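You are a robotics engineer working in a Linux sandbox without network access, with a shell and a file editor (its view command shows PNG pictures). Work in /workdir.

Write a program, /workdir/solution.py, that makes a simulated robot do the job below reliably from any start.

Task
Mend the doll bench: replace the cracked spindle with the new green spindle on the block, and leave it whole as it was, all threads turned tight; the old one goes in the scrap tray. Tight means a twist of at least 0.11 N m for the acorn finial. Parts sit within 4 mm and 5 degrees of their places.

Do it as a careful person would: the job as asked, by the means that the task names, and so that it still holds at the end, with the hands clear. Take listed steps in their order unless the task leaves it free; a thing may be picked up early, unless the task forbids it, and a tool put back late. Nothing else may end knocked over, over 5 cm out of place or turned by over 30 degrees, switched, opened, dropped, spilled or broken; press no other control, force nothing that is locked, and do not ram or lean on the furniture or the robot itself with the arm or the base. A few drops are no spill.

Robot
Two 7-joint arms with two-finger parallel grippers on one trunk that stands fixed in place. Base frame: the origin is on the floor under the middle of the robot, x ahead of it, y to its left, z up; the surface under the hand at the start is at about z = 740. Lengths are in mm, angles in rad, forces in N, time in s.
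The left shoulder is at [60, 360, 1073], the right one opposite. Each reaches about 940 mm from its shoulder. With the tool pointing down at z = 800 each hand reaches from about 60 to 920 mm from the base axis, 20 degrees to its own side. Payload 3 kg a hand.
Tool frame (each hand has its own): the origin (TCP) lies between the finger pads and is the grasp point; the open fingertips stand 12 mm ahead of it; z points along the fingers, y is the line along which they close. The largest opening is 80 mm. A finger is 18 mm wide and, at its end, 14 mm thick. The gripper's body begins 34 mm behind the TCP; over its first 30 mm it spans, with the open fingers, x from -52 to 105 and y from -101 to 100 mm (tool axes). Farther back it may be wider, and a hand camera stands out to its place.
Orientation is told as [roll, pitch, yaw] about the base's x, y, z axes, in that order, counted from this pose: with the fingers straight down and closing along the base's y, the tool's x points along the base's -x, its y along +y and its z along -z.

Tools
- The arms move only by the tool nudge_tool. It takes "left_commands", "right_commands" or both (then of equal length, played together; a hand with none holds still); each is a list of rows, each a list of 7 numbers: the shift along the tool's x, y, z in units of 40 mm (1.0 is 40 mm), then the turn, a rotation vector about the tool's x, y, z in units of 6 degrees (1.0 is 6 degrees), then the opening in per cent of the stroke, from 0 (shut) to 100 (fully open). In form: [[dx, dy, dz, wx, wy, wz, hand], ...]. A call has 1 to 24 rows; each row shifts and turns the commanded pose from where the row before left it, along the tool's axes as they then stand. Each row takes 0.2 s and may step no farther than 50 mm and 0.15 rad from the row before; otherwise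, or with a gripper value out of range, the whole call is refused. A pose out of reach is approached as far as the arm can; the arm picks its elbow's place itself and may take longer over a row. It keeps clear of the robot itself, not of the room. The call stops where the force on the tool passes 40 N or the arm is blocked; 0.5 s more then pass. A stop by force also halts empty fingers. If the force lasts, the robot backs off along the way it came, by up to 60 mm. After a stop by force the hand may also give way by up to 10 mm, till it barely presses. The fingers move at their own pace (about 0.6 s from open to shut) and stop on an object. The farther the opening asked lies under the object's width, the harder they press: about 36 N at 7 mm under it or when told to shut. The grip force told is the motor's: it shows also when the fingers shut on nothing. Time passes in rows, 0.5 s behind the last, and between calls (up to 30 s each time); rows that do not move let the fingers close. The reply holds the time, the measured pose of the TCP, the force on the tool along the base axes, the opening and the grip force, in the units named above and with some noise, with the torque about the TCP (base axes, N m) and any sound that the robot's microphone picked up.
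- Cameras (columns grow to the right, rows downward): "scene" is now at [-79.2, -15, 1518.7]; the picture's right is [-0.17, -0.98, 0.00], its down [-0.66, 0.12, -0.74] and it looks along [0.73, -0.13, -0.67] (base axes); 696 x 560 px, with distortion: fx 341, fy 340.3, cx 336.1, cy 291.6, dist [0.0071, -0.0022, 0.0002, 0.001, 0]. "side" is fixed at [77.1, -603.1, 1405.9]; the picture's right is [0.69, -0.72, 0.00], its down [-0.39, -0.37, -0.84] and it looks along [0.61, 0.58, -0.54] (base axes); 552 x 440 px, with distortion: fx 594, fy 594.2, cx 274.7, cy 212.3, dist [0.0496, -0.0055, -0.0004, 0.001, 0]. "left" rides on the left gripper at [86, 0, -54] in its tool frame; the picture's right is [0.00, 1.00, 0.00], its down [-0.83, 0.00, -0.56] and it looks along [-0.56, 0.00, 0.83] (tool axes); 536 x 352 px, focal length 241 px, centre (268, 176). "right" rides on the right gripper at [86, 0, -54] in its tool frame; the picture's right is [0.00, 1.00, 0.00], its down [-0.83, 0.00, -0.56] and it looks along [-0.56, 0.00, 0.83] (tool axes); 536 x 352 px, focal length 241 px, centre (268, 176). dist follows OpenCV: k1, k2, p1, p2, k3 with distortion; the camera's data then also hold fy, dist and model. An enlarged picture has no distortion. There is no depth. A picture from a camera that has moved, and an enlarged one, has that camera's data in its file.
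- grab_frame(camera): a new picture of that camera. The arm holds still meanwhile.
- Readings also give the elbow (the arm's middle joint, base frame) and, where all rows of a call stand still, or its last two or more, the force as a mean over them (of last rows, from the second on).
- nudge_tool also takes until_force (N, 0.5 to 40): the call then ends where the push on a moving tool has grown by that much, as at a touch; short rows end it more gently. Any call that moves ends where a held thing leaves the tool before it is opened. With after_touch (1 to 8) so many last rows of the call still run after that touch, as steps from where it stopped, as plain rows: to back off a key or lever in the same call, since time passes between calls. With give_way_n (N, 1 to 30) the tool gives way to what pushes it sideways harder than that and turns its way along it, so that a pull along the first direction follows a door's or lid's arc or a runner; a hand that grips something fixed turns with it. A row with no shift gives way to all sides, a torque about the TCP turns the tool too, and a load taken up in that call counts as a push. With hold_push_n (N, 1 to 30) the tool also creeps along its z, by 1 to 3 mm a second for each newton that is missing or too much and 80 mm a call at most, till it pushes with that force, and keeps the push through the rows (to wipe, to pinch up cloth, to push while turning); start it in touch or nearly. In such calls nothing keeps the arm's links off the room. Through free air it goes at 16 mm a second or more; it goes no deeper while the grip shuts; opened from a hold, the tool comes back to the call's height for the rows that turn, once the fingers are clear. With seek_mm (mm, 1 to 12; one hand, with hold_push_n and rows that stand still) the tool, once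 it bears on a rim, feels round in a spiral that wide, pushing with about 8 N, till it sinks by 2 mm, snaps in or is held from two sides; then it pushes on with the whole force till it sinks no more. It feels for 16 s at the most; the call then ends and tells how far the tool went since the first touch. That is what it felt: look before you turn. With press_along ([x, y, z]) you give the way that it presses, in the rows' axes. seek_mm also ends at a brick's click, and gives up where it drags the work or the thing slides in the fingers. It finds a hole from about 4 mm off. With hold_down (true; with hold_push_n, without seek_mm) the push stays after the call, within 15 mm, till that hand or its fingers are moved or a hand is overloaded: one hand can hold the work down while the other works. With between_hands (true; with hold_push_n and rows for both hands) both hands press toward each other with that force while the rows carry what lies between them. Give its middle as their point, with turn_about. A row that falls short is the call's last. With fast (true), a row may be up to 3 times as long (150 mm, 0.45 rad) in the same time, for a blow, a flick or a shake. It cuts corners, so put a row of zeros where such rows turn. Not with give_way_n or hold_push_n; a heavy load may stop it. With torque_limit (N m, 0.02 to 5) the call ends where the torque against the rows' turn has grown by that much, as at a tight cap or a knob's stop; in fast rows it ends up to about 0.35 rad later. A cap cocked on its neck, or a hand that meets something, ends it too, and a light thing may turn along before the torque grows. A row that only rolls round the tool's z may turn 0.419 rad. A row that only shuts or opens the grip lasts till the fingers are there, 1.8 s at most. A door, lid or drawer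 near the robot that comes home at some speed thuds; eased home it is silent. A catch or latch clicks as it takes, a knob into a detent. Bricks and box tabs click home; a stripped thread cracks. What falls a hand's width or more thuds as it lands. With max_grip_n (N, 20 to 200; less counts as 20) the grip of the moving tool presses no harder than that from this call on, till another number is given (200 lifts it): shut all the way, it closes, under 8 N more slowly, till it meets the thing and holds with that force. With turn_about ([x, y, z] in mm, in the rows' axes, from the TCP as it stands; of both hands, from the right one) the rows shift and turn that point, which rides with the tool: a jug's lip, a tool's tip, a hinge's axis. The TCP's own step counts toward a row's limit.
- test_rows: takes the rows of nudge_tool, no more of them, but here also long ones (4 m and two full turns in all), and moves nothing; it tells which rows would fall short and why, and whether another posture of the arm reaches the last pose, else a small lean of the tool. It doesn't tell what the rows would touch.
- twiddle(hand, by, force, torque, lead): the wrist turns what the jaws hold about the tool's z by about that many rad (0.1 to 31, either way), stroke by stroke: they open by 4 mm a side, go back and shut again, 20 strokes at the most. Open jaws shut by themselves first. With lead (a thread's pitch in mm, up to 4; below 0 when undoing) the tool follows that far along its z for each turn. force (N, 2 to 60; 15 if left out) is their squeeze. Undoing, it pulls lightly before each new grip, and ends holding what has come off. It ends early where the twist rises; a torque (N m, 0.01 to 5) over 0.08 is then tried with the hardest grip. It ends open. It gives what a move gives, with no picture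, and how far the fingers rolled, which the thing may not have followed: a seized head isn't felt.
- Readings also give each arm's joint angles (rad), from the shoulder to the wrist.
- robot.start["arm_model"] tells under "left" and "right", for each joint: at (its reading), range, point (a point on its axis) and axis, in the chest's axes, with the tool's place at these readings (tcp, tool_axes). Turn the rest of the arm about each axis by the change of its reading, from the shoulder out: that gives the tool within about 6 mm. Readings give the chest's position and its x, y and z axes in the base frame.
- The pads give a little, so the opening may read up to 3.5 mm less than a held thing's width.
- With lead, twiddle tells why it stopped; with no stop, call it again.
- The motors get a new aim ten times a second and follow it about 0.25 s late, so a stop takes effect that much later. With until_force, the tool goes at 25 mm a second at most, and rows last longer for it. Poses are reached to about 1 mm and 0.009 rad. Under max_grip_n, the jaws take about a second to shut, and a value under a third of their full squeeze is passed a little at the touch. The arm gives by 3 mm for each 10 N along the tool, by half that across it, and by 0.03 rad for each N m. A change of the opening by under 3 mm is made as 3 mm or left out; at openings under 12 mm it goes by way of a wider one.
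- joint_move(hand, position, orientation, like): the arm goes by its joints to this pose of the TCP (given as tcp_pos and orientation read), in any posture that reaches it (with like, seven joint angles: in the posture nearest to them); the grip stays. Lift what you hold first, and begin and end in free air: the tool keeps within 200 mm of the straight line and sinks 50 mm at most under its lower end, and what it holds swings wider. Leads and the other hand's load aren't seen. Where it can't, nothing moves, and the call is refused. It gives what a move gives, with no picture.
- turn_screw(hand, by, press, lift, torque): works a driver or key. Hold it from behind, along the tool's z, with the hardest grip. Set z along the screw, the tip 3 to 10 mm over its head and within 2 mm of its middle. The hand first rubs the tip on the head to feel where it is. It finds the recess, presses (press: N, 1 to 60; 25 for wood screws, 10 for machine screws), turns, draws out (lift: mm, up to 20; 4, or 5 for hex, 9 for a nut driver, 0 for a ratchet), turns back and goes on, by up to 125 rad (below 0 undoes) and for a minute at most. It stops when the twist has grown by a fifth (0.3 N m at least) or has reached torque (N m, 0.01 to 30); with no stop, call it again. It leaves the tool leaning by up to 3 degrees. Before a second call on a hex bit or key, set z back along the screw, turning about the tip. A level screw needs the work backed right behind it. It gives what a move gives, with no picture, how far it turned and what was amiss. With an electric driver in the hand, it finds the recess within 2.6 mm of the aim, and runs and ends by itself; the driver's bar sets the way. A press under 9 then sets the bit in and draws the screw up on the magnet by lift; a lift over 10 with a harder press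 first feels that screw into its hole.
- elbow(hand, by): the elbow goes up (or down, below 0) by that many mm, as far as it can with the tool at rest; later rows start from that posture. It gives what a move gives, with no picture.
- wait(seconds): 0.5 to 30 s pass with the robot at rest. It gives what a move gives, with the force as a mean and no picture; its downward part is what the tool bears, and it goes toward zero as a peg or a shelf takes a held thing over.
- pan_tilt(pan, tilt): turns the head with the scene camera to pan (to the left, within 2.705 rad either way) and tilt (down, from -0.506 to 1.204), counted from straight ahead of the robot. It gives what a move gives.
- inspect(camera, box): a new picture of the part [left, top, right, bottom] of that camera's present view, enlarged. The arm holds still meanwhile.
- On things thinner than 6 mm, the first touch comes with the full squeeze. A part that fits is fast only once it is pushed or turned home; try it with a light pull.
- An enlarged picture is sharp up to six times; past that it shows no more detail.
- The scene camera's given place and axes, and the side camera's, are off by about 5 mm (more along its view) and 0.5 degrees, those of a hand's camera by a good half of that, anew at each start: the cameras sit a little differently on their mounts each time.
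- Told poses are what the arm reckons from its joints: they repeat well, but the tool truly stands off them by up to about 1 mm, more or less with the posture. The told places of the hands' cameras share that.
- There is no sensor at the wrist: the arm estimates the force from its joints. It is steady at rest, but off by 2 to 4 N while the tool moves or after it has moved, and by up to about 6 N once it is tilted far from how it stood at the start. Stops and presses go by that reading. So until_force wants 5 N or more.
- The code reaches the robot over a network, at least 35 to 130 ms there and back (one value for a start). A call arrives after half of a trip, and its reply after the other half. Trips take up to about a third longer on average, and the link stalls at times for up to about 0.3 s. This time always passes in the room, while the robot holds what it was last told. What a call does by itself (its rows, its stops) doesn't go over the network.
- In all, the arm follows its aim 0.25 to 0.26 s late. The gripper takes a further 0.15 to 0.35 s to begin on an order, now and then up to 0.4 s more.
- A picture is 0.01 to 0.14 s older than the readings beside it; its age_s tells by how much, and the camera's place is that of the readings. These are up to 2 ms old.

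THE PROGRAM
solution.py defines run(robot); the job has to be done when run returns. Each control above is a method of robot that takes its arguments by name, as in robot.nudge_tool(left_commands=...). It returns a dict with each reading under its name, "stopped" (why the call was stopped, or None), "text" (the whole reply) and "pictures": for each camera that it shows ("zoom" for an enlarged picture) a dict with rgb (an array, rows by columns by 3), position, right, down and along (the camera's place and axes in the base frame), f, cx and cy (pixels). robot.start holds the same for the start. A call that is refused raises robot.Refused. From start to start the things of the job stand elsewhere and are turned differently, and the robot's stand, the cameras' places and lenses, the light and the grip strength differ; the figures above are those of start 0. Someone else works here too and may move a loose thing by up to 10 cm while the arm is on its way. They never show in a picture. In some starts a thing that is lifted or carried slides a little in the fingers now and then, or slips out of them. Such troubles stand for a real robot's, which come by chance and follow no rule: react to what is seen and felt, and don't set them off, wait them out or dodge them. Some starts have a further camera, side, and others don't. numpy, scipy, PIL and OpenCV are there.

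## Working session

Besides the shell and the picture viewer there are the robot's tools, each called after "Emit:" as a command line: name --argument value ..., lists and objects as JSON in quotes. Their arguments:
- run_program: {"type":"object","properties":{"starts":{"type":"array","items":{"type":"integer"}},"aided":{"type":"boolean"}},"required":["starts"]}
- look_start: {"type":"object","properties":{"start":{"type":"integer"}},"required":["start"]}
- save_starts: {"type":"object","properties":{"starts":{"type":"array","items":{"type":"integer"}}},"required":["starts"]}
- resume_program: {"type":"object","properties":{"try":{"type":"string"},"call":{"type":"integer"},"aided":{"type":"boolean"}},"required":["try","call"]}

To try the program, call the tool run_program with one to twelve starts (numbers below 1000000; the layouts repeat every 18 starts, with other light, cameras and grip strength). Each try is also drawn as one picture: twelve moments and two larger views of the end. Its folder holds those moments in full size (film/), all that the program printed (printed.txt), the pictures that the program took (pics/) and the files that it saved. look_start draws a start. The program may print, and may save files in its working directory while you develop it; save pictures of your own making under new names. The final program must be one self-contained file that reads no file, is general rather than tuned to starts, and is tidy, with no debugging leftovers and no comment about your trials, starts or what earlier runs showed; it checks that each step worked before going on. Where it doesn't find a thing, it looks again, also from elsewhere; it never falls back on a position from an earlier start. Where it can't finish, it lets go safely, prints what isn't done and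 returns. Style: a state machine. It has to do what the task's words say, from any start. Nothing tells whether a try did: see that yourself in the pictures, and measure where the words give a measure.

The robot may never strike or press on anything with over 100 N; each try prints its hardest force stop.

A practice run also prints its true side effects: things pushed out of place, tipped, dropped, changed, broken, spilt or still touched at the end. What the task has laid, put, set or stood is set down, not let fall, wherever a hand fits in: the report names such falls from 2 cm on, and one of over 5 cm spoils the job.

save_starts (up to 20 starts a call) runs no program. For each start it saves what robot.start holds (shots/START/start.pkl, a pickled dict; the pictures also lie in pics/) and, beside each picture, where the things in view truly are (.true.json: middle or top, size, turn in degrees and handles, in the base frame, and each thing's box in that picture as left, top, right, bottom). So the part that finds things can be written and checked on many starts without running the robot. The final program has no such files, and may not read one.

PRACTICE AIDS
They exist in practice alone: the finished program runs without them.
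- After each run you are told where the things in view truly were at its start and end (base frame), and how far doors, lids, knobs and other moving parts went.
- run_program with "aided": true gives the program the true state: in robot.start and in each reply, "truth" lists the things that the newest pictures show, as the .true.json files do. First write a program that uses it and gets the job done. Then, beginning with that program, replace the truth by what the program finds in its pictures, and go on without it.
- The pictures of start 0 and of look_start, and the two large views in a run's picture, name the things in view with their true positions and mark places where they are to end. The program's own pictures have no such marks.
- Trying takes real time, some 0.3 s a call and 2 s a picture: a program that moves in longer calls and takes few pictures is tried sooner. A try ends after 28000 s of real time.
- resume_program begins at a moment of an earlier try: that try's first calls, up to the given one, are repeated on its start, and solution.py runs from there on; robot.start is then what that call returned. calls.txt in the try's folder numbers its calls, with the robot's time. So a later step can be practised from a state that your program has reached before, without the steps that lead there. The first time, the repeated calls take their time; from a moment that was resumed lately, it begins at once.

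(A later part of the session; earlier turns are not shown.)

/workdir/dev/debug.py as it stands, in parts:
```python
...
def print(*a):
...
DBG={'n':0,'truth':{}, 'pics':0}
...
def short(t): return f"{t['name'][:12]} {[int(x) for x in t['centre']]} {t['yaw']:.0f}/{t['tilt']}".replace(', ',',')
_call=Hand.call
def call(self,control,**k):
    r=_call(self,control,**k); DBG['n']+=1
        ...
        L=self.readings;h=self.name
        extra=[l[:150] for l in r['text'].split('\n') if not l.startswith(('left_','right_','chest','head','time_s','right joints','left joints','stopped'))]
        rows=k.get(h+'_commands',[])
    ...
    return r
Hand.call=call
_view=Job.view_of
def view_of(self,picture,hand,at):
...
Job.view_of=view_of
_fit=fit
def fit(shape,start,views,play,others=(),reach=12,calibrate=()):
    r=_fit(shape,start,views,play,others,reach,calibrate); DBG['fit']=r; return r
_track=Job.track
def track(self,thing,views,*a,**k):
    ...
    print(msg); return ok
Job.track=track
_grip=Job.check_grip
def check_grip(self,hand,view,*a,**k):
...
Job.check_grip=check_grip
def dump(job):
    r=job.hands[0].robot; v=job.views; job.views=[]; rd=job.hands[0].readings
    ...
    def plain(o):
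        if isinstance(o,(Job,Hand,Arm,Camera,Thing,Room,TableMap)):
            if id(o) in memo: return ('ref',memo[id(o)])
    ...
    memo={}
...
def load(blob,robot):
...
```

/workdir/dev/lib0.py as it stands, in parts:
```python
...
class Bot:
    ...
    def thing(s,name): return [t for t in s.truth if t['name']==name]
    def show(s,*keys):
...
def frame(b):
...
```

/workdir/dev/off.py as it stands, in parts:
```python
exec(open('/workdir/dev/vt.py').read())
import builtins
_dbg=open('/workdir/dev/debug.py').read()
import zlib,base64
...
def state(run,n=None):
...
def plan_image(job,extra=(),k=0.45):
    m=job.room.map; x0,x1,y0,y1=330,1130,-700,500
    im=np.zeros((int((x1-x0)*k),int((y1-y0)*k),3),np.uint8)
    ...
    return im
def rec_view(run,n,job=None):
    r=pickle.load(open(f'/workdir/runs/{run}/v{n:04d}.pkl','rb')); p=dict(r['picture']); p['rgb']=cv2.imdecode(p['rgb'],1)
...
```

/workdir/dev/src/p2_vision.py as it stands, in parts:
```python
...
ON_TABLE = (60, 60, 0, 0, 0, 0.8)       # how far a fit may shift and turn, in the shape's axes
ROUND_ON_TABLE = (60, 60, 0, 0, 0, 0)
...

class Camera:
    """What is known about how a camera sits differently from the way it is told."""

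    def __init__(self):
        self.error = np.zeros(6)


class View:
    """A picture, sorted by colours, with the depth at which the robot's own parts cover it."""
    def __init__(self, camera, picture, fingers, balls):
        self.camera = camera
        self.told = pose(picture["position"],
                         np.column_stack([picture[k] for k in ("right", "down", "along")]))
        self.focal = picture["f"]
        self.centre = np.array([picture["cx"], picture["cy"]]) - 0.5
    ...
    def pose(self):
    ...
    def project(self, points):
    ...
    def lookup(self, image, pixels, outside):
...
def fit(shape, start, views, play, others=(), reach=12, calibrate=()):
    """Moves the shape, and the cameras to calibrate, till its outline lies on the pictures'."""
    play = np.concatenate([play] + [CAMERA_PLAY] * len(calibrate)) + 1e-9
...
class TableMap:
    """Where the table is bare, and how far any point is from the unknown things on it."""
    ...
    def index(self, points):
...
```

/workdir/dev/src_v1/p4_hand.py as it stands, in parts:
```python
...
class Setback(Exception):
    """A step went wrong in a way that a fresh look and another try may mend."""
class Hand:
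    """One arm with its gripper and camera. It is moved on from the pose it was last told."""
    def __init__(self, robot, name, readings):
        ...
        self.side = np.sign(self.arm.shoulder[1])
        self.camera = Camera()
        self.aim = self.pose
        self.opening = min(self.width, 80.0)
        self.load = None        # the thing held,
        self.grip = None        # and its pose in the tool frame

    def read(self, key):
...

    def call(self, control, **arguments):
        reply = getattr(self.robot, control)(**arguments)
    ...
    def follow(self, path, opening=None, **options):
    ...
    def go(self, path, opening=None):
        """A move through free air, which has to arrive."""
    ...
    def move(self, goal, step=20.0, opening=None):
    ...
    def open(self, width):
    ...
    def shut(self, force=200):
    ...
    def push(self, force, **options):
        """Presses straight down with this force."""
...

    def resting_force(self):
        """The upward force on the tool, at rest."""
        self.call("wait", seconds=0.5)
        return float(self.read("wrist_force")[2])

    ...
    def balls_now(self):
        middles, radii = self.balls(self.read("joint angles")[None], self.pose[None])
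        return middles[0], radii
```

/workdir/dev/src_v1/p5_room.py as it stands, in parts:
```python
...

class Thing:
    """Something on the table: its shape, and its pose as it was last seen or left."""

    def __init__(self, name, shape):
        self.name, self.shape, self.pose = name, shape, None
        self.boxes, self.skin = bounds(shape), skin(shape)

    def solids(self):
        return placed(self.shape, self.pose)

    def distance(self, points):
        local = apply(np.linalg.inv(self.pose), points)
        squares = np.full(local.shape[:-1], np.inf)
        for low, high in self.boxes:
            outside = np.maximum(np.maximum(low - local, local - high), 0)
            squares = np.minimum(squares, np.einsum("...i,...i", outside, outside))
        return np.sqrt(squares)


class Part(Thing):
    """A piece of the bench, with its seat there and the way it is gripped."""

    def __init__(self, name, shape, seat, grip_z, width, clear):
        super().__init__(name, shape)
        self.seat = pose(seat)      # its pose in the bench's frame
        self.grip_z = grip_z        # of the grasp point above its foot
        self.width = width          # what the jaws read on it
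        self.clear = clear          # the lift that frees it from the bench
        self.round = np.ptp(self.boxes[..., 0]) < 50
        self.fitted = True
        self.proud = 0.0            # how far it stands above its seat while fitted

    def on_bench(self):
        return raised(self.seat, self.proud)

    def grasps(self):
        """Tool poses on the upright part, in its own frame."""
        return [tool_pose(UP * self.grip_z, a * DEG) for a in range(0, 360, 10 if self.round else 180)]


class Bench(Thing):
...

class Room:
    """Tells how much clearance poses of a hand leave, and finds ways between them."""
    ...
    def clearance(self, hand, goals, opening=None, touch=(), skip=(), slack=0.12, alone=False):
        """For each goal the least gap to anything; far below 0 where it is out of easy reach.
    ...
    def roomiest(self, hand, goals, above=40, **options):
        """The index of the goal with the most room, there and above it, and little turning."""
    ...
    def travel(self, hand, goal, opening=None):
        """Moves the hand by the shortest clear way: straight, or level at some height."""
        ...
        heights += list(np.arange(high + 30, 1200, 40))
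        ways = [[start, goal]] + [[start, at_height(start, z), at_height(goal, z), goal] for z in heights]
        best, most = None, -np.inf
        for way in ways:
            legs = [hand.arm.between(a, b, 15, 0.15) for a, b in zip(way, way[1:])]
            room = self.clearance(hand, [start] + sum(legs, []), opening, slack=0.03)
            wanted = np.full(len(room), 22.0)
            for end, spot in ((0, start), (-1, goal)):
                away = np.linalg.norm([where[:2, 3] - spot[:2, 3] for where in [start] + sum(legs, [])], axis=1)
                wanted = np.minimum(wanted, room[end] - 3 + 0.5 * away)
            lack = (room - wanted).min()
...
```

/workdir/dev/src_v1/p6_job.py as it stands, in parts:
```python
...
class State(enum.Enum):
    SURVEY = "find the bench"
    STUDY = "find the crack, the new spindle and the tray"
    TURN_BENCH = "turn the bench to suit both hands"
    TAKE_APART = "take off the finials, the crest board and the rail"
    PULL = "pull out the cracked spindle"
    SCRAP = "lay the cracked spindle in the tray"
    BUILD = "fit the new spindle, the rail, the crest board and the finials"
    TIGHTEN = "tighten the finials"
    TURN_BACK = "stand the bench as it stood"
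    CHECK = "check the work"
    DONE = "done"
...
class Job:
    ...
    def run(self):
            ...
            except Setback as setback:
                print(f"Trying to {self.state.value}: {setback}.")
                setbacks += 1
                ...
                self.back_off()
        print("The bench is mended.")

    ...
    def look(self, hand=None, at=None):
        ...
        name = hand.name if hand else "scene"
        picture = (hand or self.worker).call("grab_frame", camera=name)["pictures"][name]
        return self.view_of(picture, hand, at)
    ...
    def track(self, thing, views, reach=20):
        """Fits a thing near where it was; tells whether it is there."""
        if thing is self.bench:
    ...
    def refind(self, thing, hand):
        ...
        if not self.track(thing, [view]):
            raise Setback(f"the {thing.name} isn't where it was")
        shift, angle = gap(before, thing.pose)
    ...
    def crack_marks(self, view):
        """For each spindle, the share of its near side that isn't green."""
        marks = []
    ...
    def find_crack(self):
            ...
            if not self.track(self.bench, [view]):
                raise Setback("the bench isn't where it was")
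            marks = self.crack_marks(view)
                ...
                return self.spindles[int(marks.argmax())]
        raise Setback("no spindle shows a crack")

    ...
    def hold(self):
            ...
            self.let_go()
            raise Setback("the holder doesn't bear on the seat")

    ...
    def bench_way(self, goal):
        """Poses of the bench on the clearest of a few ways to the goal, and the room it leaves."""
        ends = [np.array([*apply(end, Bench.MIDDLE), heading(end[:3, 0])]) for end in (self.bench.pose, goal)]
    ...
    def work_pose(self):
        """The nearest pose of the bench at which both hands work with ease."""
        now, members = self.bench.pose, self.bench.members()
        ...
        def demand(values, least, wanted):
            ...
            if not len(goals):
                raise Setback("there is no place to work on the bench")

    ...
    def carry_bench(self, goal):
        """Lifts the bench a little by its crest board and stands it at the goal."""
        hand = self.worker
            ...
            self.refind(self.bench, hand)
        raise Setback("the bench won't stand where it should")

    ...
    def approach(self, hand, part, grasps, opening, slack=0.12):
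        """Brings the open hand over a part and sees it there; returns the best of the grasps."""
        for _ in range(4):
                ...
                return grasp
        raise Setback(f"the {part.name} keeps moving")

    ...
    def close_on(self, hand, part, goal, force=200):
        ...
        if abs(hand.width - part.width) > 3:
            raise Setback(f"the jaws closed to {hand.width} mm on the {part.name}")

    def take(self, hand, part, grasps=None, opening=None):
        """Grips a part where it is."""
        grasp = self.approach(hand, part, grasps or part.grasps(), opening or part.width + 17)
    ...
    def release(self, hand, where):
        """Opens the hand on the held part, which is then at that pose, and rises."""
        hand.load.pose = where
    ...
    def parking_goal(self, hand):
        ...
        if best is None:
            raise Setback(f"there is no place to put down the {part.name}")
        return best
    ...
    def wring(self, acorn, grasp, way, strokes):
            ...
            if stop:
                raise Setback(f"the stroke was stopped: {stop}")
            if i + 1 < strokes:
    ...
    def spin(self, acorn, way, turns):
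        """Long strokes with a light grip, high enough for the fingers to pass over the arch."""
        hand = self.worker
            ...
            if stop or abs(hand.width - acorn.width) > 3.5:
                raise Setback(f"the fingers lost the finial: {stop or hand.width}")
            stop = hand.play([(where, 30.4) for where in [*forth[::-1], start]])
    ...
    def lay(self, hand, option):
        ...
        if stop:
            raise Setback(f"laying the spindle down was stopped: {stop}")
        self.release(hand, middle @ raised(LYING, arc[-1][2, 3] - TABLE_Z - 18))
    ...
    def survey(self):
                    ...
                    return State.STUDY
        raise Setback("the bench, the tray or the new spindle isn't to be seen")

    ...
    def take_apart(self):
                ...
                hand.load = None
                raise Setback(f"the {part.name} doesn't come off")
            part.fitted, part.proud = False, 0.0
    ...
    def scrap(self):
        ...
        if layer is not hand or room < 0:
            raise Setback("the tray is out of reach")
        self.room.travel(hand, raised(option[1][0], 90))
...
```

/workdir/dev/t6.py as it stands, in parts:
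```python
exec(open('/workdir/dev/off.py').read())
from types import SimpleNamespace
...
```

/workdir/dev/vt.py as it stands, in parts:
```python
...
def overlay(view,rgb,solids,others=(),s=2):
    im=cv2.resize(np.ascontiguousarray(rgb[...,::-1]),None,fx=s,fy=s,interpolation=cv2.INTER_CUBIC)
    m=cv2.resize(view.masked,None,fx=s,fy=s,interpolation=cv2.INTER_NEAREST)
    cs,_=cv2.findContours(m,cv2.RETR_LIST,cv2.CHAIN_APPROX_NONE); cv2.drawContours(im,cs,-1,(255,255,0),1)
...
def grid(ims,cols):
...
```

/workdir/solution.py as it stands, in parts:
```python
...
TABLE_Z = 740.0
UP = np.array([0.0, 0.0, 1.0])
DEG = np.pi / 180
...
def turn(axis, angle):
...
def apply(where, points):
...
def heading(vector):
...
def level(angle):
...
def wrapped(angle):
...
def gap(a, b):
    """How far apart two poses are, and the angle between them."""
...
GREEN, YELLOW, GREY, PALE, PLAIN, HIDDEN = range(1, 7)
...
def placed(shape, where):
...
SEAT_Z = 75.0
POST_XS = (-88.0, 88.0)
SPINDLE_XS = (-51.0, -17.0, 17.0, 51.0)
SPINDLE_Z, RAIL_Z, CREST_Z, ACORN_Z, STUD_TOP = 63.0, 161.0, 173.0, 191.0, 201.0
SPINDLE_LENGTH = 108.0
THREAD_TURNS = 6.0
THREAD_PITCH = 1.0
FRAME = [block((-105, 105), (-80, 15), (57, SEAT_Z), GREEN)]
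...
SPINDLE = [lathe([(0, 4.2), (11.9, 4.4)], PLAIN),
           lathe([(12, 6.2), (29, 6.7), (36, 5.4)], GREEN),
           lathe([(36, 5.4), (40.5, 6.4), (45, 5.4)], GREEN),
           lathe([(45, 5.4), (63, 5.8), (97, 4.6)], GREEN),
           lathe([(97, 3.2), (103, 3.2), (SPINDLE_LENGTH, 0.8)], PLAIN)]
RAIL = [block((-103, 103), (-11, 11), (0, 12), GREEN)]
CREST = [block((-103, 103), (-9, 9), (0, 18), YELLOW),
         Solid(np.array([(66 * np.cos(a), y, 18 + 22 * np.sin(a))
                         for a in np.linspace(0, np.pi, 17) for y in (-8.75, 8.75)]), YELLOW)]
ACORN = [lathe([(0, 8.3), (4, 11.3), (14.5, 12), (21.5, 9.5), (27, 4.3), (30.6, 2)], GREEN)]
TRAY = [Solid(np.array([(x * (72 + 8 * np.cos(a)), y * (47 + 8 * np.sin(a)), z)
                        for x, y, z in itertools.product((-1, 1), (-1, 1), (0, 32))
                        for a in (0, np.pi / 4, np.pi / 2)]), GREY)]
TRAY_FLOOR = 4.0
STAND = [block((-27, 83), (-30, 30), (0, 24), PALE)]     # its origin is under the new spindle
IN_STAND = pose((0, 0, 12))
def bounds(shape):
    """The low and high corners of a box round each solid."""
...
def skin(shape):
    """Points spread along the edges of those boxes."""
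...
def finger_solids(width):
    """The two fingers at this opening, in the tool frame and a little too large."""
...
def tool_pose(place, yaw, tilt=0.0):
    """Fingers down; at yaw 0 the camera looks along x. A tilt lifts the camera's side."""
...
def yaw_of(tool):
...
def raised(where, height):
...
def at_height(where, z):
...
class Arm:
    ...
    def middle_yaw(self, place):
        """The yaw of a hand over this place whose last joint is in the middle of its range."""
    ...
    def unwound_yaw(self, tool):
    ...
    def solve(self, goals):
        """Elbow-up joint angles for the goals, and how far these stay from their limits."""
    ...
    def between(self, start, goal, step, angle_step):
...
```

```bash
cd /workdir; python3 - <<'E'
p='/workdir/dev/src/p5_room.py'; s=open(p).read()
a=s.index('class Thing:'); b=s.index('class Room:')
s=s[:a]+'''class Thing:
    """Something on the table: its shape, its last known pose and the parts that it carries."""

    def __init__(self, name, shape):
        self.name, self.shape, self.pose = name, shape, None
        self.boxes, self.skin = bounds(shape), skin(shape)
        self.round = np.ptp(self.boxes[..., 0]) < 50
        self.rests = [np.eye(4)]    # the ways it can lie on the table
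        self.riders = []

    def members(self):
        return [self] + self.riders

    def solids(self):
        return placed(self.shape, self.pose)

    def whole(self):
        """Its shape with those of its riders."""
        return self.shape + [solid for part in self.riders for solid in placed(part.shape, part.rest)]

    def settle(self, where):
        self.pose = where
        for part in self.riders:
            part.pose = where @ part.rest

    def distance(self, points):
        local = apply(np.linalg.inv(self.pose), points)
        squares = np.full(local.shape[:-1], np.inf)
        for low, high in self.boxes:
            outside = np.maximum(np.maximum(low - local, local - high), 0)
            squares = np.minimum(squares, np.einsum("...i,...i", outside, outside))
        return np.sqrt(squares)


class Part(Thing):
    """A piece of the bench, with its seat there and the way it is gripped."""

    def __init__(self, name, shape, seat, grip_z, width, clear):
        super().__init__(name, shape)
        self.seat = pose(seat)      # its pose in the bench's frame
        self.grip_z = grip_z        # of the grasp point above its foot
        self.width = width          # what the jaws read on it
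        self.clear = clear          # the lift that frees it from the bench
        self.base = None            # the thing that it rides on,
        self.rest = None            # and its pose in that thing's frame

    def put_on(self, base, rest=None):
        if self.base:
            self.base.riders.remove(self)
        self.base, self.rest = base, rest
        if base:
            base.riders.append(self)
            self.pose = None if base.pose is None else base.pose @ rest

    def grasps(self):
        """Tool poses on the upright part, in its own frame."""
        return [tool_pose(UP * self.grip_z, a * DEG) for a in range(0, 360, 10 if self.round else 180)]


'''+s[b:]
s=s.replace('''        ways = [[start, goal]] + [[start, at_height(start, z), at_height(goal, z), goal] for z in heights]
''','''        ways = [[start, goal]]
        ways += [[start, at_height(start, z), at_height(goal, z), goal] for z in heights]
''')
s=s.replace('''            legs = [hand.arm.between(a, b, 15, 0.15) for a, b in zip(way, way[1:])]
            room = self.clearance(hand, [start] + sum(legs, []), opening, slack=0.03)
            wanted = np.full(len(room), 22.0)
            for end, spot in ((0, start), (-1, goal)):
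                away = np.linalg.norm([where[:2, 3] - spot[:2, 3] for where in [start] + sum(legs, [])], axis=1)
''','''            path = sum((hand.arm.between(a, b, 15, 0.15) for a, b in zip(way, way[1:])), [start])
            room = self.clearance(hand, path, opening, slack=0.03)
            wanted = np.full(len(room), 22.0)
            for end, spot in ((0, start), (-1, goal)):
                away = np.linalg.norm((np.array(path) - spot)[:, :2, 3], axis=1)
''')
open(p,'w').write(s)

p='/workdir/dev/src/p2_vision.py'; s=open(p).read()
s=s.replace('''class Camera:
    """What is known about how a camera sits differently from the way it is told."""

    def __init__(self):
        self.error = np.zeros(6)
''','''def told_pose(picture):
    axes = np.column_stack([picture[key] for key in ("right", "down", "along")])
    return pose(picture["position"], axes)


class Camera:
    """A camera, with what is known of how it sits differently from the way it is told."""

    def __init__(self, name, picture, carrier=np.eye(4)):
        self.name = name
        self.mount = np.linalg.inv(carrier) @ told_pose(picture)
        self.focal, self.centre = picture["f"], np.array([picture["cx"], picture["cy"]])
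        self.size = np.array(picture["rgb"].shape[1::-1])
        self.error = np.zeros(6)

    def box(self, points, carrier=np.eye(4)):
        """The part of the picture that shows these points."""
        local = apply(np.linalg.inv(carrier @ self.mount), points)
        pixels = np.clip(local[:, :2] / local[:, 2:] * self.focal + self.centre, 0, self.size - 1)
        return [int(x) for x in (*pixels.min(0), *pixels.max(0))]
''')
s=s.replace('''        self.told = pose(picture["position"],
                         np.column_stack([picture[k] for k in ("right", "down", "along")]))
''','''        self.told = told_pose(picture)
''')
open(p,'w').write(s)

p='/workdir/dev/src/p4_hand.py'; s=open(p).read()
s=s.replace("self.camera = Camera()",'self.camera = Camera(name, readings["pictures"][name], self.pose)')
s=s.replace('''        self.load = None        # the thing held,
        self.grip = None        # and its pose in the tool frame
''','''        self.load = None        # the part held,
        self.grip = None        # its pose in the tool frame,
        self.bias = None        # and how differently the camera sees that pose
''')
s=s.replace('''    def resting_force(self):''','''    def sink(self, goal, force):
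        """Goes slowly down to the goal; tells whether it got there without meeting this force."""
        free = self.resting_force()
        for _ in range(4):
            stop = self.reach(goal, 2.5, until_force=force)
            if stop and "left the tool" in stop:
                raise Setback(stop)
            if not stop:
                return True
            if self.resting_force() - free > 0.6 * force:
                break
        return False

    def resting_force(self):''')
open(p,'w').write(s)
E
cat > dev/src/p6_scene.py <<'E'


# ----------------------------------------------------------------------------- the scene

FOUND = 0.5             # the share of an outline that has to be seen to believe a fit
IN_HAND = (3, 0.7, 3, 0.01, 0.1, 0.01)
ALL_SPOTS = np.mgrid[330:1050:6, -750:750:6].reshape(2, -1).T.astype(float)
BENCH_MIDDLE = np.array([0.0, -32.5, 0.0])
LYING = pose((SPINDLE_LENGTH / 2, 0, 6)) @ turn("y", -np.pi / 2)    # the foot points along x


def footing(where):
    """The level pose on the table under this one."""
    return pose((*where[:2, 3], TABLE_Z)) @ turn("z", heading(where[:3, 1]) - np.pi / 2)


class Scene(Room):
    """The things of the job, found in pictures and followed from there on."""

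    def __init__(self, hands, head_camera):
        self.head_camera = head_camera
        self.bench = Thing("bench", FRAME)
        self.tray = Thing("tray", TRAY)
        self.stand = Thing("block", STAND)
        self.spindles = [Part("spindle", SPINDLE, (x, 0, SPINDLE_Z), 89, 9.8, 22) for x in SPINDLE_XS]
        self.new = Part("new spindle", SPINDLE, (0, 0, SPINDLE_Z), 89, 9.8, 22)
        self.rail = Part("rail", RAIL, (0, 0, RAIL_Z), 14, 21.0, 48)
        self.crest = Part("crest board", CREST, (0, 0, CREST_Z), 25, 16.9, 36)
        self.finials = [Part("finial", ACORN, (x, 0, ACORN_Z), 16, 23.0, 20) for x in POST_XS]
        self.cracked = None
        for part in (*self.spindles, self.rail, self.crest, *self.finials):
            part.put_on(self.bench, part.seat)
        self.new.put_on(self.stand, IN_STAND)
        super().__init__(hands, [*self.bench.members(), self.tray, self.stand, self.new])

    def look(self, hand=None, at=None):
        """A view from a hand's camera or the head's, enlarged if there are points to look at."""
        camera = hand.camera if hand else self.head_camera
        call = (hand or self.hands[0]).call
        if at is None:
            picture = call("grab_frame", camera=camera.name)["pictures"][camera.name]
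        else:
            picture = call("inspect", camera=camera.name, box=camera.box(at, hand.pose))["pictures"]["zoom"]
        return self.view_of(camera, picture, hand)

    def view_of(self, camera, picture, hand):
        fingers = placed(finger_solids(hand.width), hand.pose) if hand else []
        balls = [ball for other in self.hands if other is not hand for ball in zip(*other.balls_now())]
        return View(camera, picture, fingers, balls)

    def look_at_back(self, hand):
        corners = itertools.product((-125, 125), (-15, 15), (55, 265))
        return self.look(hand, apply(self.bench.pose, list(corners)))

    def background(self, thing):
        """The solids of all that isn't this thing or on it, held parts too."""
        held = [solid for hand in self.hands if hand.load not in (None, thing)
                for solid in placed(hand.load.shape, hand.pose @ hand.grip)]
        return self.solids(thing.members()) + held

    def track(self, thing, views, reach=20, calibrate=()):
        """Fits a thing near where it was; tells whether it is there."""
        foot = footing(thing.pose)
        rest = np.linalg.inv(foot) @ thing.pose
        play = ROUND_ON_TABLE if thing.round and rest[2, 2] > 0.9 else ON_TABLE
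        errors = [camera.error for camera in calibrate]
        result = fit(placed(thing.whole(), rest), foot, views, play, self.background(thing),
                     reach, calibrate)
        if result.support < FOUND or result.count < 25:
            for camera, error in zip(calibrate, errors):
                camera.error = error
            return False
        thing.settle(footing(result.pose) @ rest)
        return True

    def search(self, thing, views, radius=np.inf):
        """Looks for a thing all over the table, or this far round where it was."""
        spots = ALL_SPOTS
        if thing.pose is not None:
            spots = spots[np.linalg.norm(spots - thing.pose[:2, 3], axis=1) < radius]
        result = find(thing.whole(), thing.rests, views, spots, self.background(thing), 6)
        if result.support > 0.4:
            thing.settle(result.pose)
        return result.support > 0.4

    def refind(self, thing, hand):
        """Sees from this hand where a thing is now; tells how far it has moved."""
        before = thing.pose
        view = self.look(hand)
        if hand.load:
            self.check_grip(hand, view)
        if not self.track(thing, [view]):
            raise Setback(f"the {thing.name} isn't where it was")
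        shift, angle = gap(before, thing.pose)
        return shift + 100 * angle

    def fit_in_hand(self, hand, grip, view, play=IN_HAND):
        """Where the view shows the held part in the tool frame, or None."""
        result = fit(placed(hand.load.shape, grip), hand.pose, [view], play, self.background(hand.load))
        if result.support > 0.4 and result.count >= 20:
            return np.linalg.inv(hand.pose) @ result.pose @ grip
        return None

    def note_grip(self, hand):
        """Notes how the hand's camera sees the part that was just gripped where it stood."""
        seen = self.fit_in_hand(hand, hand.grip, self.look(hand))
        hand.bias = np.eye(4) if seen is None else seen @ np.linalg.inv(hand.grip)

    def check_grip(self, hand, view):
        """Follows the held part where it has slid between the fingers."""
        if abs(hand.width - hand.load.width) > 4:
            raise Setback(f"the {hand.load.name} is no longer held")
        seen = self.fit_in_hand(hand, hand.bias @ hand.grip, view)
        if seen is not None:
            hand.grip = np.linalg.inv(hand.bias) @ seen

    def misfit(self, part, view):
        """How far, in mm, the view shows a part off its seat on the bench."""
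        play = (1, 0.3, 8, 0, 0.1, 0)
        result = fit(part.shape, part.pose, [view], play, self.background(part))
        off = np.linalg.inv(self.bench.pose @ part.seat) @ result.pose
        print("misfit", part.name, off[:3, 3].round(2), round(off[2, 0] / DEG, 2), round(result.support, 2), result.count)
        if result.support < 0.4:
            return np.inf
        return np.linalg.norm(apply(off, part.skin) - part.skin, axis=1).max()

    def crack_marks(self, view):
        """For each spindle, the share of its near side that isn't green."""
        marks = []
        for spindle in self.spindles:
            facing = heading(view.pose[:3, 3] - spindle.pose[:3, 3])
            points = [spindle.pose[:3, 3] + 5.5 * level(facing + a) + UP * z
                      for a in np.linspace(-0.7, 0.7, 9) for z in np.linspace(46, 78, 33)]
            marks.append(np.mean(1 - view.lookup(view.match[GREEN], view.project(points), 1)))
        return np.array(marks)
E
cat > dev/src/p7_plans.py <<'E'


# --------------------------------------------------------------------------------- plans

HOLD_TILT = -64 * DEG
Laying = namedtuple("Laying", "spindle arc")    # its pose when laid, and the tool's way there


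def moved(points, poses):
    """The points as each of the poses places them."""
    return np.asarray(points, float) @ poses[:, :3, :3].transpose(0, 2, 1) + poses[:, None, :3, 3]


def hold_poses(bench, spot):
    """The holder's way onto this spot of the seat: back and high, back, over it, on it."""
    x, y = spot
    return [bench @ tool_pose((x, y, SEAT_Z + z), np.pi / 2, HOLD_TILT)
            for y, z in ((-140, 130), (-100, 30), (y, 30), (y, 15.5))]


class Planner:
    """Chooses where the bench, the parts and the hands go."""

    def __init__(self, scene, worker, holder):
        self.scene, self.worker, self.holder = scene, worker, holder
        self.thread_spot = (-30 * holder.side, -60)     # leaves room round both finials

    @property
    def pull_spot(self):
        x = self.scene.cracked.seat[0, 3]
        return x - 17 * np.sign(x), -27

    def lookout(self, side, distance, height):
        """A clear pose of the worker whose camera sees the bench from that side, or None."""
        bench = self.scene.bench.pose
        yaw = heading(bench[:3, 0]) + side + np.pi
        place = bench[:3, 3] - distance * level(yaw) + UP * height
        homeward = level(heading(self.worker.arm.shoulder - place))
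        goals = [tool_pose(place + homeward * back, yaw) for back in range(0, 121, 20)]
        room = self.scene.clearance(self.worker, goals, 60, slack=0.25)
        return next((goal for goal, free in zip(goals, room) if free > 20), None)

    def watch_pose(self):
        """A pose of the holder whose camera faces the bench's back."""
        bench = self.scene.bench.pose
        goals = [bench @ turn("z", a * DEG) @ tool_pose((0, -215, 250), np.pi / 2, -42 * DEG)
                 for a in (0, 10, -10, 20, -20)]
        room = self.scene.clearance(self.holder, goals, 80, slack=0.25, alone=True)
        return goals[int(np.argmax(np.minimum(room, 25)))]

    def bench_way(self, goal):
        """Poses of the bench on the clearest of a few ways to the goal, and the room it leaves."""
        scene, bench = self.scene, self.scene.bench
        start, end = (np.array([*apply(where, BENCH_MIDDLE), heading(where[:3, 0])])
                      for where in (bench.pose, goal))
        end[3] = start[3] + wrapped(end[3] - start[3])
        points = skin(bench.whole())
        best, most = None, -np.inf
        for shifted, turned in ((0.5, 0.5), (1, 0), (0, 1), (0.5, 0), (1, 0.5)):
            via = start + (end - start) * (shifted, shifted, 0, turned)
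            way = [bench.pose]
            for a, b in ((start, via), (via, end)):
                count = int(max(np.linalg.norm(b[:3] - a[:3]) / 14, abs(b[3] - a[3]) / 0.08)) + 1
                way += [pose(row[:3]) @ turn("z", row[3]) @ pose(-BENCH_MIDDLE)
                        for row in np.linspace(a, b, count + 1)[1:]]
            swept = moved(points, np.array(way))
            room = np.minimum(scene.distance(swept, bench.members()).min(1),
                              scene.map.inland(swept[:, points[:, 2] < 5]).min(1))
            room = room.min() + max(0, 15 - room[0])
            if room > most + 3:
                best, most = way, room
            if room > 25:
                break
        return best, most

    def work_pose(self):
        """The nearest pose of the bench at which both hands work with ease."""
        scene, bench = self.scene, self.scene.bench
        now, members = bench.pose, bench.members()
        goals, costs = [], []
        for facing in (60, 70, 80, 90, 100):
            yaw = -self.holder.side * facing * DEG - np.pi / 2
            for shift in itertools.product(range(-260, 261, 20), range(-260, 261, 20), [0]):
                goals.append(pose(apply(now, BENCH_MIDDLE) + shift) @ turn("z", yaw) @ pose(-BENCH_MIDDLE))
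                costs.append(np.linalg.norm(shift) + 40 * abs(wrapped(yaw - heading(now[:3, 0]))))
        goals, costs = np.array(goals), np.array(costs)

        def demand(values, least, wanted):
            nonlocal goals, costs
            costs = (costs + 200 * np.maximum(wanted - values, 0) / (wanted - least))[values > least]
            goals = goals[values > least]
            if not len(goals):
                raise Setback("there is no place to work on the bench")

        posts = [(x, 0, 250) for x in POST_XS]
        reach = np.linalg.norm((moved(posts, goals) - self.worker.arm.shoulder)[..., :2], axis=2)
        demand(np.minimum(770 - reach.max(1), reach.min(1) - 380), 0, 35)
        demand(scene.map.inland(moved(bench.skin[bench.skin[:, 2] < 5], goals)).min(1), 25, 50)
        demand(scene.distance(moved(bench.skin, goals), members).min(1), 12, 45)
        demand(scene.map.distance(moved(posts, goals)).min(1), 110, 140)
        demand(scene.new.distance(moved([(x, 0, 100) for x in (-88, 0, 88)], goals)).min(1), 70, 150)
        for step in (hold_poses(np.eye(4), self.pull_spot)[3], *hold_poses(np.eye(4), self.thread_spot)[1::2]):
            demand(self.holder.arm.solve(goals @ step)[1], 0.3, 0.55)
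            demand(scene.clearance(self.holder, goals @ step, 24, skip=members, alone=True), 5, 15)
        order = np.argsort(costs)[:60]
        goals, costs = goals[order], costs[order]
        demand(np.array([self.bench_way(goal)[1] for goal in goals]), 8, 22)
        best, least = None, np.inf
        for i in np.argsort(costs)[:12]:
            if costs[i] < least:
                bench.settle(goals[i])
                room = max(self.tray_laying(self.worker, alone=True)[1],
                           self.tray_laying(self.holder, alone=True)[1] - 7)
                bench.settle(now)
                if costs[i] + 15 * max(0, 15 - room) < least:
                    best, least = goals[i], costs[i] + 15 * max(0, 15 - room)
        return best

    def bare_poses(self, near, radius):
        """Level poses, turned all ways, on bare table within this distance of a point."""
        spots = self.scene.map.spots
        spots = spots[(np.rint(spots / 10) % 2 == 0).all(1)]
        spots = spots[np.linalg.norm(spots - near[:2], axis=1) < radius]
        turns = np.array([turn("z", a * DEG) for a in range(0, 360, 30)])
        return (np.array([pose((*spot, TABLE_Z)) for spot in spots])[:, None] @ turns).reshape(-1, 4, 4)

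    def parking_pose(self, hand):
        """Where to stand the held part: on bare table, near by and out of the way."""
        scene, part = self.scene, hand.load
        poses = self.bare_poses(hand.arm.shoulder, 770)
        feet = moved(part.skin[part.skin[:, 2] < 5], poses)
        inland = scene.map.inland(feet).min(1)
        poses, feet, inland = poses[inland > 30], feet[inland > 30], inland[inland > 30]
        apart = scene.distance(feet).min(1)
        goals = poses @ np.linalg.inv(hand.grip)
        turning = abs(wrapped(np.arctan2(-goals[:, 0, 1], goals[:, 1, 1]) - yaw_of(hand.aim)))
        costs = np.linalg.norm((goals - hand.aim)[:, :2, 3], axis=1) + 25 * turning
        costs += 3 * np.maximum(90 - inland, 0) + 5 * np.maximum(45 - apart, 0)
        order = np.argsort(np.where(apart > 22, costs, np.inf))[:np.sum(apart > 22)]
        best, least = None, np.inf
        for first in range(0, len(order), 400):
            batch = order[first:first + 400]
            if costs[batch[0]] > least:
                break
            room = scene.clearance(hand, goals[batch], part.width + 17, slack=0.3)
            totals = np.where(room > 6, costs[batch] + 15 * np.maximum(22 - room, 0), np.inf)
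            if totals.min() < least:
                best, least = poses[batch[totals.argmin()]], totals.min()
        if best is None:
            raise Setback(f"there is no place to put down the {part.name}")
        return best

    def layings(self, hand, middle):
        """The ways to lay the hand's spindle with its middle over this pose."""
        spindle = middle @ LYING
        if hand.load and abs(hand.grip[2, 2]) < 0.7:
            return [Laying(spindle, [spindle @ turn("z", roll) @ np.linalg.inv(hand.grip)])
                    for roll in [np.pi * (hand.grip[2, 0] > 0)]]
        length = -np.linalg.inv(hand.grip)[2, 3] * -1 if hand.load else 89
        return [Laying(spindle, [
            middle @ tool_pose((SPINDLE_LENGTH / 2 - length * np.sin(lean), 0,
                                (length - 1) * np.cos(lean) + 4.4 * np.sin(lean)),
                               np.pi * (side > 0), side * tilt)
            for lean, tilt in zip(np.linspace(27 * DEG, np.arccos(9.5 / length), 12),
                                  np.linspace(27, last_tilt, 12) * DEG)])
            for side, last_tilt in ((1, 0), (1, 14), (1, 26), (-1, 0))]

    def laying_room(self, hand, layings, alone=False, touch=()):
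        load, hand.load = hand.load, None
        rooms = [self.scene.clearance(hand, [laying.arc[end] for laying in layings], 24, touch,
                                      [self.scene.cracked], 0.2, alone) for end in (0, -1)]
        hand.load = load
        return np.minimum(*rooms)

    def tray_laying(self, hand, alone=False):
        """The best way for this hand to lay the spindle in the tray, and the room it leaves."""
        tray = self.scene.tray
        outline = [(54, 0, 0), (-54, 0, 0), *itertools.product((-46, -22), (-28, 28), [0])]
        layings, margins = [], []
        for x, y, yaw in itertools.product((-14, 0, 14), (-14, 0, 14), range(0, 360, 20)):
            middle = pose((x, y, TRAY_FLOOR)) @ turn("z", yaw * DEG)
            margin = (np.array([77, 52]) - abs(apply(middle, outline)[:, :2])).min()
            if margin > 8:
                layings += self.layings(hand, tray.pose @ middle)
                margins += [margin] * (len(layings) - len(margins))
        room = np.minimum(self.laying_room(hand, layings, alone, [tray]), 18)
        best = int(np.argmax(room + 0.4 * np.minimum(margins, 20)))
        return layings[best], room[best]

    def handover_laying(self, giver, taker):
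        """A way to lay the spindle on the table where the other hand can pick it up."""
        scene = self.scene
        middles = self.bare_poses(taker.arm.shoulder, 760)
        middles = middles[np.linalg.norm((middles[:, :3, 3] - giver.arm.shoulder)[:, :2], axis=1) < 760]
        around = moved(list(itertools.product((-55, 0, 55), (-25, 25), [5])), middles)
        room = np.minimum(scene.map.inland(around) - 25, scene.distance(around)).min(1)
        order = np.argsort(-np.minimum(room, 90))[:250]
        layings = [laying for middle in middles[order] for laying in self.layings(giver, middle)]
        room = np.repeat(room[order], len(layings) // len(order))
        picks = [scene.clearance(taker, [laying.spindle @ grasp for laying in layings], 30,
                                 slack=0.25, alone=True) for grasp in lying_grasps()[:2]]
        merit = np.minimum(np.minimum(self.laying_room(giver, layings), np.maximum(*picks)), 14)
        if merit.max() < 3:
            raise Setback("there is no place to hand the spindle over")
        return layings[int(np.argmax(merit + 0.1 * np.minimum(room, 60)))]


def lying_grasps():
    """Tool poses on a lying spindle, in its own frame."""
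    return [np.linalg.inv(LYING) @ tool_pose((x, 0, 13.5), yaw) for x in (-30, 0) for yaw in (0, np.pi)]
E
git -C /workdir status >/dev/null 2>&1; rm dev/src/p6_job.py
cat > dev/src/p8_job.py <<'E'


# ------------------------------------------------------------------------------- the job

class State(enum.Enum):
    SURVEY = "find the bench, the tray and the new spindle"
    STUDY = "find the cracked spindle"
    TURN_BENCH = "turn the bench to suit both hands"
    TAKE_APART = "take off the finials, the crest board and the rail"
    PULL = "pull out the cracked spindle"
    SCRAP = "lay the cracked spindle in the tray"
    BUILD = "fit the new spindle, the rail, the crest board and the finials"
    TIGHTEN = "tighten the finials"
    TURN_BACK = "stand the bench as it stood"
    CHECK = "check the work"
    DONE = "done"


HOLD_FORCE = 28
TIGHT = 0.17            # N m
THREAD_LENGTH = THREAD_TURNS * THREAD_PITCH


class Job:
    def __init__(self, robot):
        readings = dict(robot.start)
        self.hands = [Hand(robot, name, readings) for name in ("left", "right")]
        self.holder, self.worker = self.hands
        self.scene = Scene(self.hands, Camera("scene", readings["pictures"]["scene"]))
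        self.bench = self.scene.bench
        self.plan = None
        self.views = []
        self.first_pose = None      # of the bench
        self.held_at = None         # the spot of the seat that the holder presses on
        self.state = State.SURVEY

    def run(self):
        setbacks = 0
        while self.state is not State.DONE:
            try:
                self.state = getattr(self, self.state.name.lower())()
            except Setback as setback:
                print(f"Trying to {self.state.value}: {setback}.")
                setbacks += 1
                if setbacks > 1:
                    return
                self.back_off()
        print("The bench is mended.")

    def back_off(self):
        hand = self.worker
        hand.aim = hand.pose
        if not hand.load:
            hand.open(min(max(hand.width + 8, 30), 80))
        hand.reach(raised(hand.aim, 50), 10)

    # ---- looking

    def overview(self, round_number=0):
        """Views from the free hands and the head, from other places in each round."""
        x, y, z = ((520, 250, 1200), (640, 190, 1150), (430, 350, 1230))[round_number % 3]
        hands = [hand for hand in self.hands if not (self.held_at and hand is self.holder)]
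        for hand in hands:
            self.scene.travel(hand, tool_pose((x, hand.side * y, z), 0), None if hand.load else 80)
        return [self.scene.look(hand) for hand in hands] + [self.scene.look()]

    def find_crack(self):
        scene = self.scene
        for side in (-90, 90, -60, -120, 60, 120):
            goal = self.plan.lookout(side * DEG, 110, 265)
            if goal is not None:
                scene.travel(self.worker, goal)
                view = scene.look_at_back(self.worker)
                if not scene.track(self.bench, [view]):
                    raise Setback("the bench isn't where it was")
                marks = scene.crack_marks(view)
                if marks.max() > 0.1 + 2 * np.sort(marks)[-2]:
                    return scene.spindles[int(marks.argmax())]
        raise Setback("no spindle shows a crack")

    def watch(self):
        """The holder's view of the bench's back, with its camera set right by the bench."""
        hand = self.holder
        self.let_go()
        goal = self.plan.watch_pose()
        if gap(hand.aim, goal)[0] > 25:
            self.scene.travel(hand, goal, 80)
        view = self.scene.look_at_back(hand)
        result = fit(self.bench.whole(), self.bench.pose, [view], np.zeros(6),
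                     self.scene.background(self.bench), 12, [hand.camera])
        print("watch", round(result.support, 2), result.count, hand.camera.error)
        if result.support < FOUND:
            raise Setback("the bench isn't where it was")
        return view

    # ---- holding the bench

    def hold(self, spot):
        """Has the holder press the seat down at this spot."""
        hand = self.holder
        if self.held_at == spot and hand.read("wrist_force")[2] > HOLD_FORCE - 12:
            return
        if self.held_at:
            self.lift_holder()
        else:
            self.scene.travel(hand, hold_poses(self.bench.pose, spot)[0], 24)
            self.scene.refind(self.bench, self.worker)
            hand.move(hold_poses(self.bench.pose, spot)[1], 30)
        over, on = hold_poses(self.bench.pose, spot)[2:]
        self.held_at = spot
        hand.move(over, 15)
        hand.reach(on, 4)
        hand.push(HOLD_FORCE, hold_down=True)
        if hand.read("wrist_force")[2] < HOLD_FORCE - 12 or abs(hand.pose[2, 3] - on[2, 3]) > 5:
            self.let_go()
            raise Setback("the holder doesn't bear on the seat")

    def lift_holder(self):
        self.holder.aim = self.holder.pose
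        self.holder.reach(raised(self.holder.aim, 16), 5)

    def let_go(self):
        if self.held_at:
            high, back = hold_poses(self.bench.pose, self.held_at)[:2]
            self.held_at = None
            self.lift_holder()
            self.holder.move(back, 20)
            self.holder.move(high, 30)

    def rest(self, hand):
        if hand is self.holder:
            self.let_go()
        self.scene.travel(hand, tool_pose((400, hand.side * 430, 1180), 0))

    # ---- moving the bench

    def carry_bench(self, goal):
        """Lifts the bench a little by its crest board and stands it at the goal."""
        hand, crest = self.worker, self.scene.crest
        for _ in range(3):
            shift, angle = gap(self.bench.pose, goal)
            if shift < 10 and angle < 4 * DEG:
                return
            way = np.array(self.plan.bench_way(goal)[0])
            grasp = max(crest.grasps(), key=lambda g: hand.arm.solve(way @ crest.seat @ g)[1].min())
            self.approach(hand, crest, [grasp], 40)
            path = [where @ crest.seat @ grasp for where in self.plan.bench_way(goal)[0]]
            self.close_on(hand, crest, path[0])
            hand.reach(raised(path[0], 6), 3)
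            hand.follow([raised(where, 6) for where in path])
            hand.reach(at_height(hand.aim, path[0][2, 3]), 3)
            self.bench.settle(footing(hand.pose @ np.linalg.inv(crest.seat @ grasp)))
            hand.open(40)
            hand.move(raised(hand.aim, 75), 25)
            self.scene.refind(self.bench, hand)
        raise Setback("the bench won't stand where it should")

    # ---- handling parts

    def approach(self, hand, part, grasps, opening, slack=0.12):
        """Brings the open hand over a part and sees it there; returns the best of the grasps."""
        scene = self.scene
        for _ in range(4):
            goals = [part.pose @ grasp for grasp in grasps]
            grasp = grasps[scene.roomiest(hand, goals, opening=opening, touch=[part], slack=slack)]
            scene.travel(hand, raised(part.pose @ grasp, 62), opening)
            if scene.refind(self.bench if part.base is self.bench else part, hand) < 8:
                return grasp
        raise Setback(f"the {part.name} keeps moving")

    def lower_onto(self, hand, goal):
        above = raised(goal, 30)
        hand.go(hand.arm.between(hand.aim, above, 20, 0.1) + hand.arm.between(above, goal, 8, 0.1))

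    def close_on(self, hand, part, goal):
        self.lower_onto(hand, goal)
        hand.shut()
        if abs(hand.width - part.width) > 3.5:
            raise Setback(f"the jaws closed to {hand.width} mm on the {part.name}")

    def take(self, hand, part, grasps=None, opening=None):
        """Grips a part where it is."""
        grasp = self.approach(hand, part, grasps or part.grasps(), opening or part.width + 17)
        if part.round and part.pose[2, 2] > 0.9:
            part.pose, grasp = part.pose @ turn("z", yaw_of(grasp)), turn("z", -yaw_of(grasp)) @ grasp
        goal = part.pose @ grasp
        self.close_on(hand, part, goal)
        off = (np.linalg.inv(goal) @ hand.pose)[:3, 3] * (1, 0, 1)
        hand.load, hand.grip = part, np.linalg.inv(grasp @ pose(off))
        part.put_on(None)
        self.scene.note_grip(hand)

    def release(self, hand, where, base=None):
        """Opens the hand on the held part, which is then at that pose, and rises."""
        part = hand.load
        hand.open(hand.width + 14)
        hand.load, part.pose = None, where
        if base:
            part.put_on(base, np.linalg.inv(base.pose) @ where)
        hand.move(raised(hand.aim, 62), 15)

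    def park(self, hand):
        scene, part = self.scene, hand.load
        where = self.plan.parking_pose(hand)
        scene.travel(hand, raised(where @ np.linalg.inv(hand.grip), 30))
        scene.check_grip(hand, scene.look(hand))
        goal = where @ np.linalg.inv(hand.grip)
        hand.reach(raised(goal, 8), 10)
        hand.reach(raised(goal, -0.7), 3)
        self.release(hand, where)
        scene.refind(part, hand)

    def lay(self, hand, laying, base=None):
        """Lays the spindle down; a hanging one is stood on its foot and tipped between the fingers."""
        first = laying.arc[0]
        self.scene.travel(hand, raised(first, 45))
        hand.move(raised(first, 6), 12)
        stop = hand.follow([raised(first, 2), *laying.arc], max_grip_n=20)
        if stop:
            raise Setback(f"laying the spindle down was stopped: {stop}")
        self.release(hand, laying.spindle, base)

    def fit_part(self, part, seat):
        """Brings the held part down into this seat on the bench and lets go of it there."""
        hand, scene = self.worker, self.scene

        def goal(seat, height=0.0):
            return raised(self.bench.pose @ seat @ np.linalg.inv(hand.grip), height)

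        angles = range(0, 360, 10) if part is scene.new else (0, 180) if part.round else (0,)
        seats = [seat @ turn("z", a * DEG) for a in angles]
        seat = seats[scene.roomiest(hand, [goal(seat) for seat in seats], opening=part.width + 14,
                                    touch=self.bench.members())]
        above = STUD_TOP + 28 - seat[2, 3]
        near = part.clear - (seat - part.seat)[2, 3]
        scene.travel(hand, goal(pose((0, 40, 0)) @ seat, above))
        scene.refind(self.bench, hand)
        hand.move(goal(seat, above))
        hand.move(goal(seat, near))
        scene.refind(self.bench, hand)
        seen = scene.fit_in_hand(hand, hand.grip, self.watch(), (2, 0.1, 2, 0, 0.03, 0))
        if seen is not None:
            d = seen @ np.linalg.inv(hand.grip); print("watched", d[:3, 3], round(d[0, 2] / DEG, 2))
        hand.move(goal(seat, near - 4), 4)
        if part is scene.new:
            hand.reach(goal(seat, 9), 2)
            for _ in range(3):
                hand.push(30)
            hand.reach(hand.pose, 2)
        else:
            hand.sink(goal(seat, -0.5), 10)
        print(part.name, "height", hand.pose[2, 3] - goal(seat)[2, 3], hand.read("wrist_force"))
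        self.release(hand, self.bench.pose @ seat, self.bench)
        scene.refind(self.bench, hand)
        scene.misfit(part, self.watch())

    # ---- the finials' threads

    def over_finial(self, finial):
        """Brings the open hand over a finial; returns the pose for a low grip across the arch."""
        grasps = [tool_pose(UP * 17, a) for a in (0, np.pi)]
        finial.put_on(self.bench, pose(finial.rest[:3, 3]))
        grasp = self.approach(self.worker, finial, grasps, 33.6, slack=0.25)
        return self.bench.pose @ finial.seat @ grasp

    def loosen(self, finial, grip):
        """A short stroke with a hard grip, low on a finial that is down on the crest board."""
        hand = self.worker
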